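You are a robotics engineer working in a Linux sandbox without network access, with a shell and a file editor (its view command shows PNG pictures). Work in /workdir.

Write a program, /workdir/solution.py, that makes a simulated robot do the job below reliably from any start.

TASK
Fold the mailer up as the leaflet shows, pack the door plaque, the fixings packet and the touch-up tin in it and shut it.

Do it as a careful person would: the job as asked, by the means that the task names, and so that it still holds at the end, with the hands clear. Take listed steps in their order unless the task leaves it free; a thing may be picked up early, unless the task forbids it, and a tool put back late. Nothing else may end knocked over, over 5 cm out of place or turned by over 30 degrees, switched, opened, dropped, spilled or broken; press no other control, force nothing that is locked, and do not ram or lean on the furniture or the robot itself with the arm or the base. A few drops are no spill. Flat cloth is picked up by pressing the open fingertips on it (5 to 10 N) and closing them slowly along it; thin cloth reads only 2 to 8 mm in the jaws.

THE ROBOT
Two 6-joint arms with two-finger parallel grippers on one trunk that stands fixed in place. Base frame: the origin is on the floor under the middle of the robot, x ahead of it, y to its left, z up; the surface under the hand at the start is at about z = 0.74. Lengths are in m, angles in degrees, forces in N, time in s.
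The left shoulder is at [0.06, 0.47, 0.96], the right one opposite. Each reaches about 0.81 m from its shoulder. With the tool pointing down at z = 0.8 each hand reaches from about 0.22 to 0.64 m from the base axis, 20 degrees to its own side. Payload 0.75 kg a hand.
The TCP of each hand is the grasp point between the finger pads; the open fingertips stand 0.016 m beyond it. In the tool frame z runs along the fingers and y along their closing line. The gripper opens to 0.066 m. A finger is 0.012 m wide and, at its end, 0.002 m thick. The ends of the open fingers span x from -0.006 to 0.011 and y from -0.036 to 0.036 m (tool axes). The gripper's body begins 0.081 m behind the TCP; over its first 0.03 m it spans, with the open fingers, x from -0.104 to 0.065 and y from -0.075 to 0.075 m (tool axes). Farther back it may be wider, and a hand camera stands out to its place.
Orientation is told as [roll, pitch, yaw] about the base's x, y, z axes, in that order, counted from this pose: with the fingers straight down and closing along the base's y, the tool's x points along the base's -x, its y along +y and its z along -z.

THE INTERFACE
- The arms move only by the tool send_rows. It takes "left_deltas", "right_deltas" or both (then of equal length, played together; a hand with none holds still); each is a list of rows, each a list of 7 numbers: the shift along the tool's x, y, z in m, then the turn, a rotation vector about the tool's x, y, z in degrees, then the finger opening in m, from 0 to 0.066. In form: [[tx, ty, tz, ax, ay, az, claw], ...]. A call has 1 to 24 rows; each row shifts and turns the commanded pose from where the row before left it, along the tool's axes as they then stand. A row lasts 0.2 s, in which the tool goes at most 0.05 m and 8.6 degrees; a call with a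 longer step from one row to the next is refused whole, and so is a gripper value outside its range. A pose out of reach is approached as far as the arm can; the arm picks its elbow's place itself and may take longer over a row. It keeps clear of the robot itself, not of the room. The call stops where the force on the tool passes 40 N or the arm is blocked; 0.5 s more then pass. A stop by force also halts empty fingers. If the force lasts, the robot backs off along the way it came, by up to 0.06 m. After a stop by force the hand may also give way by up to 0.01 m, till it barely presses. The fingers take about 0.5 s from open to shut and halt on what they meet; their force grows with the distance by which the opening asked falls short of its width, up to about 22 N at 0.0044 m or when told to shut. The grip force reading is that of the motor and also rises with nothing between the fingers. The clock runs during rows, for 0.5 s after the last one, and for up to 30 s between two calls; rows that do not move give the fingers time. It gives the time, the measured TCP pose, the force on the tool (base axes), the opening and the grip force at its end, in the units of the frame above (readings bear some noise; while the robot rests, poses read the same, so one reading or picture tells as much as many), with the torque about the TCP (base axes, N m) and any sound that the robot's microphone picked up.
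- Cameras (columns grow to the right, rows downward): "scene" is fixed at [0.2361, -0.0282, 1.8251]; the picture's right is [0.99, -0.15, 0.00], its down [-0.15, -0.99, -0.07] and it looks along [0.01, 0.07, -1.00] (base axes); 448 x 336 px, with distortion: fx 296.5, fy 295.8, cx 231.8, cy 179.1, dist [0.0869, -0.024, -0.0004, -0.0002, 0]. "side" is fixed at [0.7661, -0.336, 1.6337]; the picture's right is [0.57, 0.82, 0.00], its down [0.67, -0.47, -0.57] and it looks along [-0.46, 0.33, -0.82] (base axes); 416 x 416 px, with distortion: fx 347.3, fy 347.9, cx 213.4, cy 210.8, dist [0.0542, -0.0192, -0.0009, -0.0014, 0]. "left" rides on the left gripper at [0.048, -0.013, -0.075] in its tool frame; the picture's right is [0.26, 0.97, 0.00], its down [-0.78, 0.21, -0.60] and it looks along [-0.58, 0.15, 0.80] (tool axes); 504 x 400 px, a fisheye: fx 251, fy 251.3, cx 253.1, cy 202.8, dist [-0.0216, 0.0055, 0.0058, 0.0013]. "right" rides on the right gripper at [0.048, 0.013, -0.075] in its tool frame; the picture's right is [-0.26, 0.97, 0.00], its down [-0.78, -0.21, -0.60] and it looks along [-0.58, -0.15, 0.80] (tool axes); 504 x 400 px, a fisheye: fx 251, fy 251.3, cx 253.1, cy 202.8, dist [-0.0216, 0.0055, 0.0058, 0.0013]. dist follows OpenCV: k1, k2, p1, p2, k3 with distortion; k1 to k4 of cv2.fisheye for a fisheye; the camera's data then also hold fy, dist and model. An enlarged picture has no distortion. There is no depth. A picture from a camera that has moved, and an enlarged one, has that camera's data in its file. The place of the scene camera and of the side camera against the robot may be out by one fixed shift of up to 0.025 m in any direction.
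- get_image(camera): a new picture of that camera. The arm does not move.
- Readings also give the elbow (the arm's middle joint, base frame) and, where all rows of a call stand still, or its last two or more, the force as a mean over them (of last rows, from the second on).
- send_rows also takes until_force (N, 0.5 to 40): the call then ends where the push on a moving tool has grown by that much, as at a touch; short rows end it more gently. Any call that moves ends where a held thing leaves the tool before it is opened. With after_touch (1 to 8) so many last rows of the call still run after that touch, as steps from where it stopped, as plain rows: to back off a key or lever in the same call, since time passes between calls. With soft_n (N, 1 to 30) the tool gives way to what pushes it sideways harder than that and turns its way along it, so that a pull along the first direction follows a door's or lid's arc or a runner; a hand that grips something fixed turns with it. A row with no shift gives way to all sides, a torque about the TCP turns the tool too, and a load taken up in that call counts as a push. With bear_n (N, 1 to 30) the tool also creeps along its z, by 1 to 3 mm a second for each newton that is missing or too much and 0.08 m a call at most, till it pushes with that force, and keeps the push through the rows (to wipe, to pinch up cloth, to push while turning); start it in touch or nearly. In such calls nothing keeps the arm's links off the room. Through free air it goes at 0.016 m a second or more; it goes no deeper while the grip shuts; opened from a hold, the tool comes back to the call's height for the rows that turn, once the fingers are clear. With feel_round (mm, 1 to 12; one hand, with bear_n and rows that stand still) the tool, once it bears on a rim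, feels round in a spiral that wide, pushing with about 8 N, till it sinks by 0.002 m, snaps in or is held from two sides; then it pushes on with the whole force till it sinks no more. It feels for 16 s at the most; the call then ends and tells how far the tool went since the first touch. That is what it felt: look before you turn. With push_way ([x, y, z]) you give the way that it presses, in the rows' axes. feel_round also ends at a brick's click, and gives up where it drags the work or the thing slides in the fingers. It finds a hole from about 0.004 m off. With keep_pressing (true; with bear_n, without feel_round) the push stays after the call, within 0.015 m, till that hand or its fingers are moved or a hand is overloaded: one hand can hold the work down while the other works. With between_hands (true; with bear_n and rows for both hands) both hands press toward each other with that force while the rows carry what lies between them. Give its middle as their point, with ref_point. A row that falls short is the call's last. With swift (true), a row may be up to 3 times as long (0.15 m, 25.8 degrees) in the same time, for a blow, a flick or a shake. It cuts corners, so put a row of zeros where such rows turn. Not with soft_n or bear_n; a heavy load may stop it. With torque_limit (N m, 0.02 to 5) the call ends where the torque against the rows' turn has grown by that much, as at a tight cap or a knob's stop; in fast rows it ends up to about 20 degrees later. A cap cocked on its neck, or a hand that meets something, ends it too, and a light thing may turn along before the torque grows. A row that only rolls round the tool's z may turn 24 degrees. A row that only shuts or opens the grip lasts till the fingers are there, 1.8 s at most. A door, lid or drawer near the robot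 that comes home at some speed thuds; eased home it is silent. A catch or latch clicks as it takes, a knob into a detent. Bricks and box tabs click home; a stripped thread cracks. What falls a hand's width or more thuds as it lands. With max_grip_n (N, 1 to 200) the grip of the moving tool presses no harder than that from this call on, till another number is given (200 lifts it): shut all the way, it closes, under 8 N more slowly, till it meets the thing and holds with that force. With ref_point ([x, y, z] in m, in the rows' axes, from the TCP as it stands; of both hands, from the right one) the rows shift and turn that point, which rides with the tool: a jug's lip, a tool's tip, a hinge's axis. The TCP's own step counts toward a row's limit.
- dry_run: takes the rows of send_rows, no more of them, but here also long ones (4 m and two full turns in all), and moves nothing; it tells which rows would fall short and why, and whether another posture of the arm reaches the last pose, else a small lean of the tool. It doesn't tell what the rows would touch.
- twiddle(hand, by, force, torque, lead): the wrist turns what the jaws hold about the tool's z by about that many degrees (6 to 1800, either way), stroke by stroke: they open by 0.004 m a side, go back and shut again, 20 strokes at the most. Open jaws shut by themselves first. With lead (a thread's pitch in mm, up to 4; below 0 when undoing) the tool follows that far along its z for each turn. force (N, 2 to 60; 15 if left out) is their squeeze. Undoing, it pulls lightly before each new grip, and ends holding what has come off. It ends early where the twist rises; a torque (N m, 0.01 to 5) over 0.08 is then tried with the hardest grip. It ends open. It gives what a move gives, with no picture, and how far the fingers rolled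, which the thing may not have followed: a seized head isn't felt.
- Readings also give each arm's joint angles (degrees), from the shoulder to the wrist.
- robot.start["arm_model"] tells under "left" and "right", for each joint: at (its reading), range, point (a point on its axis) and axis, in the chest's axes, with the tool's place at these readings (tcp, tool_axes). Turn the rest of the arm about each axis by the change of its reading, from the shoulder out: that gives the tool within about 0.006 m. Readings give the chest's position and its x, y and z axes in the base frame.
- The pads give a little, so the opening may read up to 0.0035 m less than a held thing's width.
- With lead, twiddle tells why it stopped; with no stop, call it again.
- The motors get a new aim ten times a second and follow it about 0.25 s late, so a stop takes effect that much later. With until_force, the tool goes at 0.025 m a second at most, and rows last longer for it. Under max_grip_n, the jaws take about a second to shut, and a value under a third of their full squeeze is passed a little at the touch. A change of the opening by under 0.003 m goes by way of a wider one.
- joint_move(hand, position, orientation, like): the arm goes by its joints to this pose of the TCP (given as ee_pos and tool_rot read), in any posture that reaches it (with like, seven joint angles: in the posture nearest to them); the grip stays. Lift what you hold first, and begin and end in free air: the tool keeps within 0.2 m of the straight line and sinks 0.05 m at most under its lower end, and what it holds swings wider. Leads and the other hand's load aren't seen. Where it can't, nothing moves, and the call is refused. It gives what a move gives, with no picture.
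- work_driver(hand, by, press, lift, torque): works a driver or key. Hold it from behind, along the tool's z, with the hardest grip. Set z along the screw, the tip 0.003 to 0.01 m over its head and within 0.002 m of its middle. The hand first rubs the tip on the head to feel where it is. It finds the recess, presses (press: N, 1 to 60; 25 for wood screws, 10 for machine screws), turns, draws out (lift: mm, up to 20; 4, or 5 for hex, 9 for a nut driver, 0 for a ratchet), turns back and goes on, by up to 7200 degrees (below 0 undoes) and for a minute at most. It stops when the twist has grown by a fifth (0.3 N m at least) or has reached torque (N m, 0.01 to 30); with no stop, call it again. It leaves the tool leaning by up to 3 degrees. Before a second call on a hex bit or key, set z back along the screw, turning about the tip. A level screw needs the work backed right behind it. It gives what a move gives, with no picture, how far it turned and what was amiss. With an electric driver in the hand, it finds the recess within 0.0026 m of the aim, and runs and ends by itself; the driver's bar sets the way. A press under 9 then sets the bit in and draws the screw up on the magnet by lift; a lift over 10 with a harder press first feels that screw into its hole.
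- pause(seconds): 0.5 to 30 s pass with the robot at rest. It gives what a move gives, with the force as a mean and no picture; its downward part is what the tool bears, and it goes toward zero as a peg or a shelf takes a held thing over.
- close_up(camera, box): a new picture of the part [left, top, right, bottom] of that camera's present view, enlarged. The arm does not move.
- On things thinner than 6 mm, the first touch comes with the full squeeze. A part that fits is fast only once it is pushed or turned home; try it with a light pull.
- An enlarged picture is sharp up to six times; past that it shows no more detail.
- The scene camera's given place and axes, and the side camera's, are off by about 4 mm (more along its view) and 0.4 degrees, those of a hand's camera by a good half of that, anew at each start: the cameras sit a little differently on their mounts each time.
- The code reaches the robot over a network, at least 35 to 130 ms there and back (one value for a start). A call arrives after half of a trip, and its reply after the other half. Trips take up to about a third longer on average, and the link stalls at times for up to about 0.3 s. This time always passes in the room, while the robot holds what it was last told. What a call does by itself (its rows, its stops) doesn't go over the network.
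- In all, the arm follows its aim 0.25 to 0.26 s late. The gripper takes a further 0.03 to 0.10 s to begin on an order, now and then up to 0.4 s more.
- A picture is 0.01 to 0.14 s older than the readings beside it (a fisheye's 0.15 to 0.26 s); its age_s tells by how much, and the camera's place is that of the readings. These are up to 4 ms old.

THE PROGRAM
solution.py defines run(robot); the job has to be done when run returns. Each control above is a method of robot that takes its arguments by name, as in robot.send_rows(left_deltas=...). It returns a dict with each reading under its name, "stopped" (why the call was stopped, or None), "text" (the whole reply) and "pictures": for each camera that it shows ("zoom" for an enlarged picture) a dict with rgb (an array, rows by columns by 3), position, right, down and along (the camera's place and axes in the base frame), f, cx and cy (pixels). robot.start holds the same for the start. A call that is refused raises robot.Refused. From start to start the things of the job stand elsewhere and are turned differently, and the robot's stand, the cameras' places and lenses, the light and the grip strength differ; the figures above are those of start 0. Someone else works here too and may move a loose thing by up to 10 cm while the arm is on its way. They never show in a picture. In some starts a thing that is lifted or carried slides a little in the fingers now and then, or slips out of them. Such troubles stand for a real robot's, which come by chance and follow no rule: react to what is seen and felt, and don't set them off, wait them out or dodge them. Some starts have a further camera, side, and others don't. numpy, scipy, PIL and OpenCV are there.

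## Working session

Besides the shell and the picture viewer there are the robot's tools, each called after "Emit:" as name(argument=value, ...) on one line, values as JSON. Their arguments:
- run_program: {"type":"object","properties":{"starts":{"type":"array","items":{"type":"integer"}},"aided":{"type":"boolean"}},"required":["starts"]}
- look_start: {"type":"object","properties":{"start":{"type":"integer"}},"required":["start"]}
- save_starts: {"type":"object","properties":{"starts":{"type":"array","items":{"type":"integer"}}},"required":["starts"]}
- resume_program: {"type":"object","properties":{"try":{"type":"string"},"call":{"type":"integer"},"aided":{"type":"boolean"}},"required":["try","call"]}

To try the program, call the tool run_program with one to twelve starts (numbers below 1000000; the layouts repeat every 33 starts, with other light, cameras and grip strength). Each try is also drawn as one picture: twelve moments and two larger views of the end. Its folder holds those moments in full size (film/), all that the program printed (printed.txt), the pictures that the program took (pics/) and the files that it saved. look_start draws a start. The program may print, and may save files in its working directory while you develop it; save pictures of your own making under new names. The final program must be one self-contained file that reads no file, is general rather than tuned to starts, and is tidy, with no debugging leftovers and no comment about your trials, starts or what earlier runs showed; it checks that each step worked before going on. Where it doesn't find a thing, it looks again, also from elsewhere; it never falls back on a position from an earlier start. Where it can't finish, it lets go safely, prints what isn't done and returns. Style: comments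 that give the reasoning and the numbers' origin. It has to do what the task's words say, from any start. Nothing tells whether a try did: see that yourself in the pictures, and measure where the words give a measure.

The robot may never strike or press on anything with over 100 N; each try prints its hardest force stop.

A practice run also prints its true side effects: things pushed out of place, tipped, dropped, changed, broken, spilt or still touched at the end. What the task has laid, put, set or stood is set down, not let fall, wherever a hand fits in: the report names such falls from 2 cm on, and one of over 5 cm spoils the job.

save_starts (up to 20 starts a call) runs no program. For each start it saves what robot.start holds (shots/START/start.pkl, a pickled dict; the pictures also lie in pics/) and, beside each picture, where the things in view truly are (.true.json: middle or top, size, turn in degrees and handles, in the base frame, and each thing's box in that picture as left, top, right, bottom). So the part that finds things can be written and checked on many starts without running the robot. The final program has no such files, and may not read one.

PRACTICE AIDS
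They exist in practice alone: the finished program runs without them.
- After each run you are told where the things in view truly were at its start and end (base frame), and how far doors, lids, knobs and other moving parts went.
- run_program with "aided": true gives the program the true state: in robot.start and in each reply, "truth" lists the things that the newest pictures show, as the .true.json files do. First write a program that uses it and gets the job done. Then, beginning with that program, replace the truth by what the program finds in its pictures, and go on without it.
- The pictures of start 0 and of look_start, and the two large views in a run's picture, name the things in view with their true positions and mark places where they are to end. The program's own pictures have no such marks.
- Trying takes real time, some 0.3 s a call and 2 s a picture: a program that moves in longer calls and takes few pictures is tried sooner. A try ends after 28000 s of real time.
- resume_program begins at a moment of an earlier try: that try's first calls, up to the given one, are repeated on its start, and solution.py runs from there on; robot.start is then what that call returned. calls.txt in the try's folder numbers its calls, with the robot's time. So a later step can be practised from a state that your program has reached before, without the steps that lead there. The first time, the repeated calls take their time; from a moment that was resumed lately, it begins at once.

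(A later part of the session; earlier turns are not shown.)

View /workdir/view/a.png

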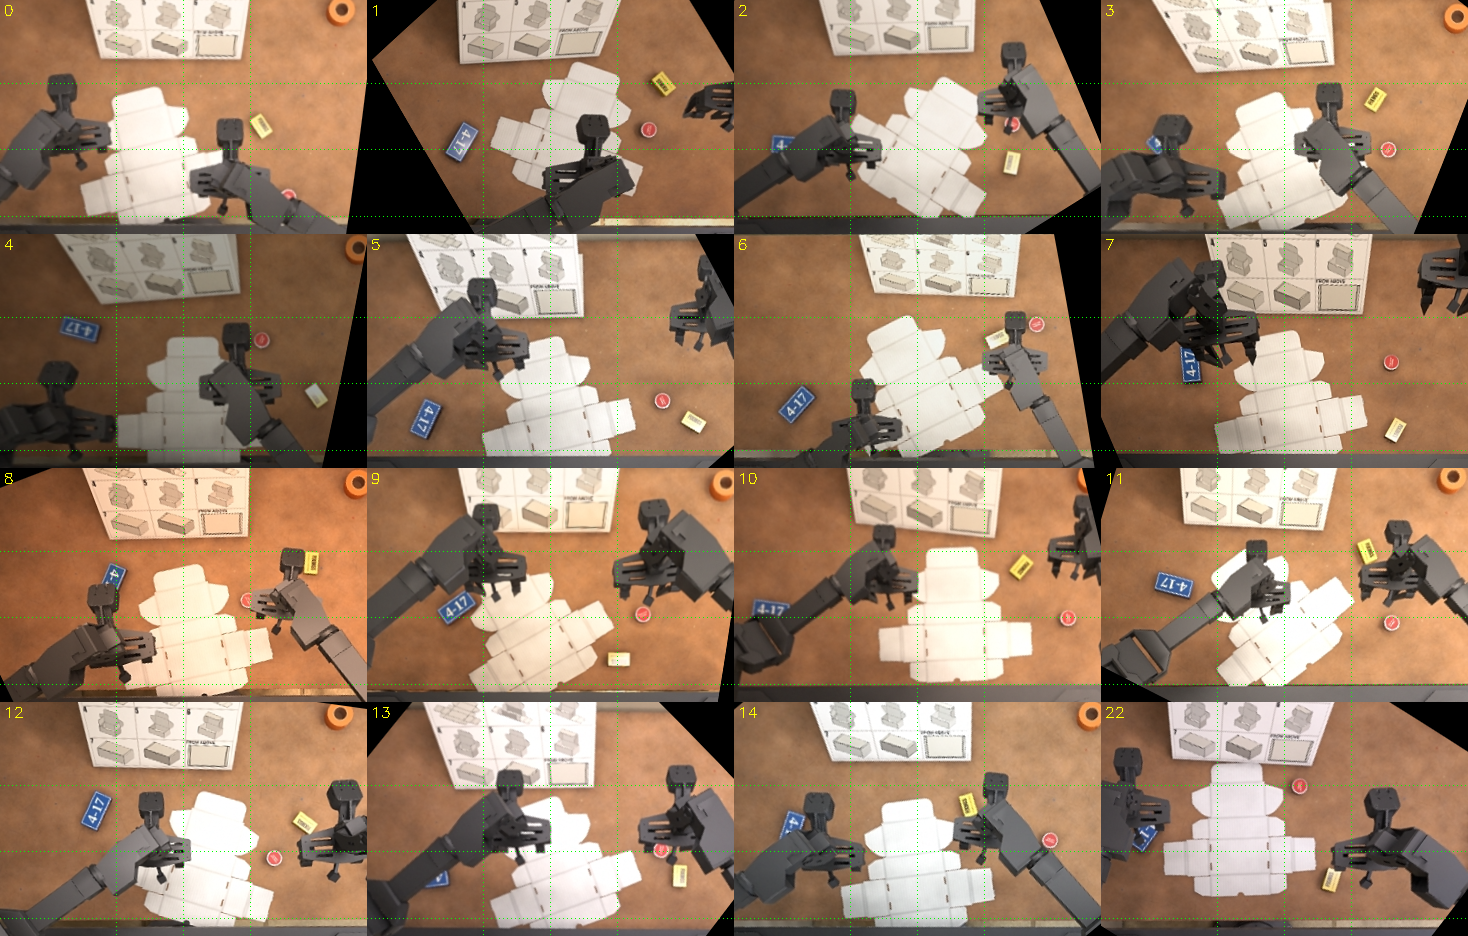

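```bash
cd /workdir; ls; wc -l *.py; cat core.py
```

```text
__pycache__
cache
chk.py
core.py
dev.py
lib0.py
pics
runs
shots
solution.py
start0
tools
view
vis.py
vis2.py
   65 chk.py
  264 core.py
   86 dev.py
   81 lib0.py
   27 solution.py
  110 vis.py
   58 vis2.py
  691 total
import numpy as np
import cv2
from scipy.optimize import least_squares
from scipy.spatial.transform import Rotation

HANDS = ("left", "right")
TABLE = 0.74
R_DOWN = np.diag([-1.0, 1.0, -1.0])
TIP = np.array([0.003, 0.0, 0.0163])
MAX_OPEN = 0.066
JOINTS = [0, 1, 3, 4, 5, 6]
LAG = np.radians([[-0.15, -1.85, -0.3, -0.1, -0.3, -0.3], [0.15, 0.25, 0.65, 0.3, 0.1, 0.1]])


STIFFNESS = np.array([140, 170, 250, 70, 100, 30.0])


def rot(v):
    return cv2.Rodrigues(np.asarray(v, float))[0]


def rotvec(R):
    return Rotation.from_matrix(R).as_rotvec()


def unit(v):
    v = np.asarray(v, float)
    return v / np.linalg.norm(v)


def frame(z, y):
    z = unit(z)
    y = unit(np.asarray(y, float) - z * np.dot(y, z))
    return np.stack([np.cross(y, z), y, z], 1)


def project(c, P):
    P = np.atleast_2d(P) - c["position"]
    x, y, z = P @ c["right"], P @ c["down"], P @ c["along"]
    if c.get("model") == "fisheye":
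        r = np.hypot(x, y) + 1e-12
        th = np.minimum(np.arctan2(r, z), 1.5)
        k = c["dist"]
        d = th * (1 + k[0] * th**2 + k[1] * th**4 + k[2] * th**6 + k[3] * th**8)
        u, v = d * x / r, d * y / r
    else:
        z = np.maximum(z, 1e-3)
        u, v = x / z, y / z
        if c.get("model") == "radial":
            k1, k2, p1, p2, k3 = c["dist"]
            r2 = np.minimum(u * u + v * v, 1.5)
            s = 1 + k1 * r2 + k2 * r2**2 + k3 * r2**3
            u, v = (u * s + 2 * p1 * u * v + p2 * (r2 + 2 * u * u),
                    v * s + p1 * (r2 + 2 * v * v) + 2 * p2 * u * v)
    return np.stack([c["f"] * u + c["cx"], c.get("fy", c["f"]) * v + c["cy"]], 1)


def carried(c, R, t):
    """The camera after the rigid motion x -> R x + t."""
    d = dict(c, position=R @ c["position"] + t)
    for k in ("right", "down", "along"):
        d[k] = R @ c[k]
    return d


def nudged(c, x, about):
    R = rot(x[:3])
    return carried(c, R, about - R @ about + x[3:])


class Arm:
    """th: 6 joint offsets, 3 base shift, 2 base tilt, 6 camera mount"""
    PRIOR = np.r_[[0.03, 0.02, 0.02, 0.07, 0.07, 0.05], [0.01] * 3, [0.002] * 2, [0.003] * 3, [0.0025] * 3]

    def __init__(self, name, start):
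        m = start["arm_model"][name]
        self.name = name
        chest, axes = np.array(start["chest position"]), np.array(start["chest axes"]).T
        self.at = np.radians(m["at"])[JOINTS]
        self.limits = np.radians(m["range"])[JOINTS]
        self.axes = [axes @ unit(m["axis"][j]) for j in JOINTS]
        self.points = [chest + axes @ m["point"][j] for j in JOINTS]
        self.tcp = chest + axes @ m["tcp"]
        self.tool = Rotation.from_matrix(axes @ np.array(m["tool_axes"]).T).as_matrix()
        self.th = np.zeros(17)
        self.read(start)
        self.aim = self.pose_read
        self.goal_q = self.q.copy()
        self.side = np.zeros(6)
        self.push = np.zeros(3)
        self.bend = np.zeros(6)
        self.lag = LAG.copy()
        self.grip = min(self.opening, MAX_OPEN)

    def fk(self, q):
        R, t, A, O = np.eye(3), np.zeros(3), [], []
        for a, o, d in zip(self.axes, self.points, q - self.at):
            a, o = R @ a, R @ o + t
            Q = rot(a * d)
            R, t = Q @ R, Q @ (t - o) + o
            A.append(a)
            O.append(o)
        p = R @ self.tcp + t
        return p, R @ self.tool, np.vstack([np.transpose(A), np.cross(A, p - np.array(O)).T])

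    def true(self, q, th=None):
        th = self.th if th is None else th
        p, R, J = self.fk(q + th[:6])
        Q = rot([th[9], th[10], 0])
        return self.points[1] + Q @ (p - self.points[1]) + th[6:9], Q @ R, J

    def ik(self, p, R, q, model=None):
        for _ in range(40):
            p1, R1, J = (model or self.true)(q)
            e = np.r_[rotvec(R @ R1.T), p - p1]
            if np.abs(e).max() < 1e-5:
                return q
            dq = np.linalg.solve(J.T @ J + 1e-6 * np.eye(6), J.T @ e)
            q = q + dq * min(1, 0.3 / np.abs(dq).max())
        return None

    def read(self, r):
        n = self.name
        R = Rotation.from_euler("xyz", r[n + "_tool_rot"], degrees=True).as_matrix() @ R_DOWN
        self.pose_read = (np.array(r[n + "_ee_pos"]), R)
        q = np.radians(r[n + "_joint angles"])[JOINTS]
        fine = self.ik(*self.pose_read, q, self.fk)
        self.q = fine if fine is not None and np.abs(fine - q).max() < 0.01 else q
        self.opening = r[n + "_opening"]
        self.force = np.array(r[n + "_wrist_force"])

    @property
    def pose(self):
        return self.true(self.q)[:2]

    @property
    def goal(self):
        return self.true(self.goal_q)[:2]

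    def in_tool(self, c):
        p, R = self.pose_read
        return carried(c, R.T, -R.T @ p)

    def camera(self, c_tool, q=None, th=None):
        th = self.th if th is None else th
        p, R, _ = self.true(self.q if q is None else q, th)
        return carried(nudged(c_tool, th[11:], c_tool["position"]), R, p)

    def row(self, q, grip, push):
        _, R, J = self.fk(q)
        bend = J.T @ np.r_[np.cross(R @ TIP, push), push] / STIFFNESS
        self.side = np.clip(self.side + (q + bend - self.goal_q - self.bend) / np.radians(0.15), -1, 1)
        self.goal_q, self.grip, self.push, self.bend = q, grip, push, bend
        lag = self.lag[0] + (self.lag[1] - self.lag[0]) * (self.side + 1) / 2
        lag[1] *= np.hypot(*(self.aim[0] - self.points[1])[:2]) / 0.5
        p, R, _ = self.fk(q + bend + lag)
        p0, R0 = self.aim
        self.aim = (p, R)
        return [*map(float, R0.T @ (p - p0)), *map(float, np.degrees(rotvec(R0.T @ R))), float(grip)]

    def learn(self, joints, gain):
        for j in np.flatnonzero(joints & (np.abs(self.side) > 0.99)):
            k = int(self.side[j] > 0)
            self.lag[k, j] += gain * np.clip(self.goal_q[j] - self.q[j], -0.015, 0.015)
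        self.lag = np.clip(self.lag, LAG - 0.025, LAG + 0.025)
        self.lag[1] = np.maximum(self.lag[1], self.lag[0] + 0.4 * (LAG[1] - LAG[0]))

    def resync(self):
        self.aim = self.pose_read
        self.goal_q = self.q.copy()
        self.side, self.push, self.bend = np.zeros(6), np.zeros(3), np.zeros(6)


class Trouble(Exception):
    pass


class Body:
    def __init__(self, robot):
        self.robot = robot
        self.reply = robot.start
        self.arm = {h: Arm(h, robot.start) for h in HANDS}
        self.sounds = []

    def take(self, r):
        self.reply = r
        for a in self.arm.values():
            a.read(r)
        return r

    def jump(self, hand, p, R):
        a = self.arm[hand]
        q = a.ik(np.asarray(p, float), R, a.goal_q)
        p, R, _ = a.fk(q)
        rpy = Rotation.from_matrix(R @ R_DOWN).as_euler("xyz", degrees=True)
        like = np.insert(np.degrees(q), 2, 0)
        self.take(self.robot.joint_move(hand=hand, position=p.tolist(), orientation=rpy.tolist(), like=like.tolist()))
        a.aim, a.goal_q = (p, R), q
        a.side[:] = 0

    def move(self, step=0.025, turn=6.5, **ways):
        """ways: hand -> list of (p, R, opening); the hands pass their n-th waypoints together."""
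        opts = {k: ways.pop(k) for k in list(ways) if k not in HANDS}
        ways = {h: w for h, w in ways.items() if w}
        state = {h: (*self.arm[h].goal, self.arm[h].grip, self.arm[h].push, self.arm[h].goal_q) for h in ways}
        plan = {h: [] for h in ways}
        for i in range(max(map(len, ways.values()))):
            legs, n = {}, 1
            for h, w in ways.items():
                p, R, g, F, _ = state[h]
                p2, R2, g2, F2 = (*w[i], np.zeros(3))[:4] if i < len(w) and w[i] is not None else (p, R, g, F)
                legs[h] = (p2 - p, rotvec(R.T @ R2), g if g2 is None else g2, F2 - F)
                n = max(n, np.linalg.norm(legs[h][0]) / step, np.degrees(np.linalg.norm(legs[h][1])) / turn, np.linalg.norm(F2 - F) / 3)
            n = int(np.ceil(n - 1e-3))
            for h, (dp, dr, g, dF) in legs.items():
                p, R, _, F, q = state[h]
                a = self.arm[h]
                for k in range(1, n + 1):
                    q = a.ik(p + dp * k / n, R @ rot(dr * k / n), q)
                    if q is None or np.any(q < a.limits[:, 0]) or np.any(q > a.limits[:, 1]):
                        raise Trouble(f"the {h} hand cannot reach {np.round(p + dp * k / n, 3)} {q if q is None else np.degrees(q).round()}")
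                    plan[h].append((q, g, F + dF * k / n))
                state[h] = (p + dp, R @ rot(dr), g, F + dF, q)
        total = len(next(iter(plan.values())))
        for k in range(0, total, 24):
            if not self.send({h: plan[h][k:k + 24] for h in plan}, **opts):
                return False
        return True

    def send(self, plan, free=False, **opts):
        before = {h: self.arm[h].q for h in plan}
        rows = {h + "_deltas": [self.arm[h].row(*x) for x in plan[h]] for h in plan}
        r = self.take(self.robot.send_rows(**rows, **opts))
        extra = [l for l in r["text"].split("\n") if not l.startswith(("time", "left_", "right_", "chest", "stops so far")) and "joints allow" not in l]
        stopped = r["stopped"] or "out of reach" in r["text"]
        if extra:
            print("   >>", r["time"], extra)
        if stopped:
            for a in self.arm.values():
                a.resync()
        elif free:
            for h in plan:
                a = self.arm[h]
                last = plan[h][-1][0] - (plan[h][-2][0] if len(plan[h]) > 1 else before[h])
                a.learn((np.abs(a.q - before[h]) > np.radians(0.3)) & (np.abs(last) > np.radians(0.1)), 0.4)
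        return not stopped

    def error(self, hand):
        a = self.arm[hand]
        return a.pose[0] - a.goal[0]

    def settle(self, *hands, tol=0.0008, tries=4):
        for _ in range(tries):
            todo = [h for h in hands if np.linalg.norm(self.error(h)) > tol]
            if not todo:
                return True
            for h in todo:
                a = self.arm[h]
                e = a.goal_q - a.q
                off = np.abs(e) > np.radians([0.05, 0.05, 0.08, 0.15, 0.12, 0.3])
                a.learn(off & (e * a.side > 0), 0.9)
                a.side = np.where(off, np.sign(e), a.side)
            self.send({h: [(self.arm[h].goal_q, self.arm[h].grip, self.arm[h].push)] * 2 for h in todo})
        return False
```

```bash
cd /workdir; cat dev.py; cat chk.py; cat solution.py
```

```text
import sys,time,pickle,os
from core import *
from vis2 import *
from vis import fit_cam
from lib0 import truth, zoom
np.set_printoptions(precision=2,suppress=True,linewidth=200)
SHORT={'front wall':'front','back wall':'back','lid':'lid','tuck flap':'tuck'}
for s,n in(('left','L'),('right','R')):
    for a,b in(('outer wall','outer'),('wall top','top'),('inner wall','inner'),('back ear','earB'),('front ear','earF'),('lid wing','wing')): SHORT[f'{s} {a}']=b+n
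def tang(r): return {SHORT[n[7:]]:t['now'] for n,t in truth(r).items() if 'now' in t}
class Box:
    def __init__(s,x,y,yaw): s.set(x,y,yaw)
    def set(s,x,y,yaw): s.o=np.array([x,y,TABLE]); s.yaw=yaw; s.R=rot([0,0,yaw])
    def p(s,*v): return s.o+s.R@np.array(v,float)/1000
    def inv(s,p): return s.R.T@(p-s.o)*1000
    def pose(s,tip,z,y,g=0,finger=0,F=(0,0,0)):
        R=s.R@frame(z,y); return (s.p(*tip)-R@(TIP+[0,finger*g/2,0]),R,g,s.R@np.array(F,float))
    def tip(s,a,finger=0):
        p,R=a.pose; return s.inv(p+R@(TIP+[0,finger*a.opening/2,0])).round(1)
def tbox(r):
    m=truth(r)['mailer']; return Box(*m['centre'][:2],np.radians(m['yaw']))
def tilt(deg,az):
    """tool axis leaning so that the hand lies toward azimuth az (box frame)"""
    a,z=np.radians(deg),np.radians(az); return np.array([-np.sin(a)*np.cos(z),-np.sin(a)*np.sin(z),-np.cos(a)])
def calibrate(B,box):
    views={h:[] for h in HANDS}; pics={h:[] for h in HANDS}
    for (x,y,z,lean,az,yaw) in((150,40,170,0,0,0),(150,110,120,15,0,-35),(190,60,90,35,0,-85),(130,-10,130,25,-40,-60),(120,150,110,20,60,10),(130,60,80,15,0,30)):
        W={}
        for h,s in(('left',-1),('right',1)):
            zz=tilt(lean,az)*[s,1,1]; yy=np.array([-np.cos(np.radians(yaw)),s*np.sin(np.radians(yaw)),0])
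            W[h]=[box.pose((s*x,y,z),zz,yy,MAX_OPEN),None]
        B.move(free=True,**W)
        for h in HANDS:
            a=B.arm[h]; ct=a.in_tool(B.robot.get_image(camera=h)['pictures'][h]); pics[h].append(ct)
            c=a.camera(ct); p=a.pose[0]; f=fit_cam(c,box.p(0,0,T),box.R,p)
            if f and f['n']>80: views[h].append((a.q.copy(),ct,f['cam'],p,sqrt_info(np.linalg.inv(f['cov'])/.5**2,np.r_[[.002]*3,[.0005]*3])))
    for h in HANDS:
        a=B.arm[h]; c=dict(pics[h][0],rgb=np.max([p['rgb'] for p in pics[h]],0)); x,H,q=fit_mount(c,a.opening)
        a.th,r=fit_arm(a,views[h],(x,sqrt_info(H/.4**2,np.r_[[.0005]*3,[.0003]*3])),box.o,box.R)
        print(h,'mount q',q,'res',r,'th',np.degrees(a.th[:6]),a.th[6:9]*1e3,np.degrees(a.th[9:14]),a.th[14:]*1e3)
    return views
def begin(robot):
    B=Body(robot); box=tbox(robot.start)
    B.move(free=True,step=.04,**{h:[(np.array([.33,s*.25,1.0]),R_DOWN,None)] for h,s in(('left',1),('right',-1))})
    key='/workdir/cache/th_%d.pkl'%int(1e4*abs(robot.start['left_ee_pos'][0])+1e7*abs(robot.start['right_ee_pos'][1]))
    if os.path.exists(key):
        for h,th in pickle.load(open(key,'rb')).items(): B.arm[h].th=th
    else:
        calibrate(B,box); pickle.dump({h:B.arm[h].th for h in HANDS},open(key.split('/')[-1],'wb'))
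    return B,box
def rep(B,box,tag='',f=(0,0)):
    r=B.reply; m=truth(r).get('mailer'); L,R=B.arm['left'],B.arm['right']
    mm='' if not m else f"M{box.inv(np.array(m['centre'])).round(0)} {m['yaw']} t{m['tilt']}"
    print(tag,r['time'],'L',box.tip(L,f[0]),(box.R.T@L.force).round(0),'R',box.tip(R,f[1]),(box.R.T@R.force).round(0),mm,' '.join(f'{k}={v:.0f}' for k,v in sorted(tang(r).items()) if abs(v)>.9))
def arc(H,u,th,r,t=0):
    """point of a flap with hinge point H, flat direction u (box frame): th degrees up, r along it, t off its mid-plane (inner side +)"""
    a=np.radians(th); u=np.array([*u,0.]); z=np.array([0,0,1.])
    return np.array([*H,1.5])+r*(u*np.cos(a)+z*np.sin(a))+t*(z*np.cos(a)-u*np.sin(a))
SG={'left':-1,'right':1}
def mir(v,s): return np.array(v,float)*[s,1,1]
def drag(B,box,to,X=125,dz=-6):
    P=lambda b,z:{h:[b.pose((s*X,0,z),mir(tilt(15,-20),s),[-1,0,0])] for h,s in SG.items()}
    B.move(**P(box,60),free=True); B.move(**P(box,12),free=True); B.move(**P(box,dz),step=.005); rep(B,box,'press')
    n=int(max(np.linalg.norm(to.o-box.o),abs(to.yaw-box.yaw)*.125)/.008)+1
    W=[P(Box(*(box.o+(to.o-box.o)*t)[:2],box.yaw+(to.yaw-box.yaw)*t),dz) for t in np.arange(1,n+1)/n]
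    B.move(**{h:[w[h][0] for w in W] for h in SG}); rep(B,to,'dragged')
    B.move(**P(to,12),step=.006); rep(B,to,'up'); B.move(**P(to,60),free=True)
    return tbox(B.reply)
LOG=[]
_take=Body.take
def take(s,r):
    _take(s,r)
    for h,a in s.arm.items():
        qc=a.ik(*a.aim,a.q,a.fk); J=a.fk(a.q)[2]
        if qc is not None: LOG.append((h,r['time'],a.q.copy(),qc,a.goal_q.copy(),a.side.copy(),J.T@np.r_[r[h+'_torque'],r[h+'_wrist_force']]))
    pickle.dump(LOG,open('log.pkl','wb'))
    return r
Body.take=take
def tipzoom(robot,a,finger,half=45,cache={}):
    h=a.name
    if h not in cache: cache[h]=Arm(h,robot.start).in_tool(robot.start['pictures'][h])
    c=nudged(cache[h],a.th[11:],cache[h]['position']); return zoom(robot,h,c,TIP+[0,finger*a.opening/2,0],half)
def seezoom(robot,a,P,half=45,cache={}):
    h=a.name
    if h not in cache: cache[h]=Arm(h,robot.start).in_tool(robot.start['pictures'][h])
    return zoom(robot,h,a.camera(cache[h]),P,half)
"""offline reach / clearance checks"""
from dev import *
from scipy.spatial import cKDTree
def boxpts(x,y,z,d=5):
    g=[np.linspace(a,b,max(2,int((b-a)/d)+1)) for a,b in(x,y,z)]
    P=np.stack(np.meshgrid(*g),-1).reshape(-1,3)
    on=np.any([(P[:,i]==g[i][0])|(P[:,i]==g[i][-1]) for i in range(3)],0); return P[on]
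def finger():
    P=[]
    for h in np.r_[0:30:2,30:85:4]:
        w=np.interp(h,[0,46,60,85],[4.7,19.5,27,27]); cx=np.interp(h,[0,46],[3,1.5])
        yi=np.interp(h,[0,60,85],[0,6,6]); yo=np.interp(h,[0,47,55,85],[2.1,24,25.5,25.5]); wo=np.interp(h,[0,31,60,85],[4.7,12,20,20])
        for t in np.linspace(-1,1,7): P+=[[cx+t*w,yi,16.3-h],[cx+t*wo,yo,16.3-h]]
        for s in(1,-1):
            for t in(.33,.66): P.append([cx+s*(w+(wo-w)*t),yi+(yo-yi)*t,16.3-h])
    return np.array(P)
FING=finger()
def BODY(h):
    s=-1 if h=='left' else 1
    return np.vstack([boxpts((-20,20),(-73,73),(-105,-72),7),boxpts((42,65),(s*13-14,s*13+14),(-95,-64),7),boxpts((20,55),(-10,10),(-120,-95),9),
      boxpts((-104,-55),(-23,23),(-135,-84),8),boxpts((-60,-20),(-20,20),(-150,-110),9),boxpts((-30,30),(-38,38),(-200,-105),10)])
BODYS={h:BODY(h) for h in HANDS}
def handpts(h,p,R,g):
    F=FING+[0,g*500,0]; return p+np.vstack([F,F*[1,-1,1],BODYS[h]])@R.T/1000
TIPMASK=np.r_[FING[:,2]>12,FING[:,2]>12,np.zeros(len(BODYS['left']),bool)]
def paneldist(P,ang):
    """P in box frame mm -> {panel: signed clearance of each point}"""
    out={}
    for k,M in fold(ang).items():
        Q=(P-[0,0,1.5]-M[:3,3])@M[:3,:3]; poly=PANELS[k]['poly']; a=poly; b=np.roll(poly,-1,0); e=b-a
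        d=Q[:,None,:2]-a; t=np.clip((d*e).sum(2)/(e*e).sum(1),0,1); dist=np.linalg.norm(d-t[...,None]*e,axis=2).min(1)
        cr=((a[:,1]>Q[:,None,1])!=(b[:,1]>Q[:,None,1]))&(Q[:,None,0]<e[:,0]*(Q[:,None,1]-a[:,1])/np.where(e[:,1]==0,1e-9,e[:,1])+a[:,0])
        ins=cr.sum(1)%2==1; dz=np.abs(Q[:,2])-1.5
        out[k]=np.where(ins,dz,np.hypot(dist,np.maximum(dz,0)))
    return out
START=pickle.load(open('/workdir/shots/27/start.pkl','rb'))
ARMS={h:Arm(h,START) for h in HANDS}
def check(box,ang,tag='',near=8,q0=None,**poses):
    s=f'{tag:10s}'; P={}
    for h,(p,R,g,*_) in poses.items():
        a=ARMS[h]; q=a.q
        p0,R0,_=a.fk(q); dr=rotvec(R0.T@R)
        for t in np.linspace(0,1,8)[1:]:
            if q is not None: q=a.ik(p0+(p-p0)*t,R0@rot(dr*t),q)
        s+=f' {h[0].upper()}:'+('NOIK' if q is None else str(np.degrees(q).round().astype(int).tolist()).replace(' ','')+('LIM' if np.any(q<a.limits[:,0]+.05)|np.any(q>a.limits[:,1]-.05) else ''))
        W=handpts(h,p,R,g); P[h]=(W-box.o)@box.R*1000
        s+=f' lowbody{P[h][2*len(FING):,2].min():.0f}'
        for k,d in paneldist(P[h],ang).items():
            m=d[~TIPMASK].min()
            if m<near and not (k=='floor' and m>3): s+=f' {k}={m:.0f}'
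    if len(P)==2: s+=f' | hands {cKDTree(P["left"]).query(P["right"])[0].min():.0f}'
    print(s); return P
def picture(scenes,out='/workdir/view/a.png',sc=.9):
    rows=[]
    for P,ang in scenes:
        ims=[]
        for u,v,o in(((1,0,0),(0,1,0),(270,290)),((1,0,0),(0,0,1),(270,400)),((0,1,0),(0,0,1),(240,400))):
            im=np.full((int(440*sc),int(540*sc),3),255,np.uint8); pr=lambda Q:(np.stack([Q@u+o[0],o[1]-Q@v],1)*sc).astype(int)
            for h,c in(('left',(200,120,0)),('right',(0,120,230))):
                for x,y in pr(P[h]) if h in P else []: cv2.circle(im,(int(x),int(y)),1,c,-1)
            for k,M in fold(ang).items():
                Q=np.c_[PANELS[k]['poly'],np.zeros(len(PANELS[k]['poly']))]@M[:3,:3].T+M[:3,3]+[0,0,1.5]; cv2.polylines(im,[pr(Q).astype(np.int32)],True,(0,0,0),1,cv2.LINE_AA)
            ims.append(im)
        rows.append(np.hstack(ims))
    cv2.imwrite(out,np.vstack(rows))
import sys; sys.path.insert(0,'/workdir')
from dev import *
def run(robot):
    B,box=begin(robot); sd=robot.start['pictures']['side']; a=B.arm['left']
    H=lambda h,F=0:box.pose((25,0,h),tilt(28,-10),[0,1,0],F=(0,0,-F))
    L=lambda p,l=25,g=.04,F=(0,0,0):box.pose(p,tilt(l,180),[-1,0,0],g,1,F)
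    def st(tag):
        m=truth(B.reply).get('mailer',{}); t=tang(B.reply)
        print(tag,B.reply['time'],box.tip(a,1),[t.get(k) for k in('outerL','topL','innerL')],box.inv(np.array(m['centre'])).round(0),m['tilt'],np.degrees(a.goal_q+a.bend-a.q)[0].round(2))
    B.move(right=[H(60),H(30)],left=[L((-235,0,60)),L((-235,0,30))],free=True); robot.get_image(camera='scene'); robot.get_image(camera='side')
    B.move(right=[H(10)],left=[L((-233,0,8),15)],free=True); B.move(right=[H(4),H(4,10)],step=.004)
    N=5
    def approach():
        B.move(left=[L((-232,0,4),15),L((-231,0,0),15),L((-231,0,0),15,F=(0,0,-5)),None,None],step=.004)
        B.move(left=[L((-226,0,0),15,F=(N+2,0,-5)),None],step=.003); st('in')
    A=lambda t,N=N,l=15:L(arc((-163,0),(-1,0),t,63,-.5),l,F=(N*np.cos(np.radians(t)),0,1-N*np.sin(np.radians(t))))
    approach(); B.move(left=[A(0),A(3),A(6),A(9)]); st(9)
    B.move(left=[A(6),A(4,2),L((-231,0,5),15)],step=.003); st('let go')
    approach()
    B.move(left=[L(arc((-93.3,0),(-1,0),t,132.5-t*.2,-.5),min(15+t*1.2,38),F=(n*np.cos(np.radians(t)),0,1-n*np.sin(np.radians(t)))) for t,n in((0,4),(2,4),(4,4),(7,4),(10,3),(15,2),(20,1),(30,0),(40,0),(50,0),(60,0),(65,0))]); st(65)
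    A=lambda t,r=50:L(arc((-93.3,0),(-1,0),t,r,-1.5),35,.0)
    B.move(left=[A(58,90),A(65,55)]); st('down')
    for t,w in((95,0),(95,3),(95,10),(95,25),(120,0),(120,10)):
        B.move(left=[A(u,55) for u in np.linspace(45,t,8)[1:]]); st(t)
        if w: B.take(robot.pause(seconds=w))
        B.move(left=[A(u,55) for u in np.linspace(t,40,8)[1:]]); st('   back')
    B.take(robot.pause(seconds=20)); st('wait')
```

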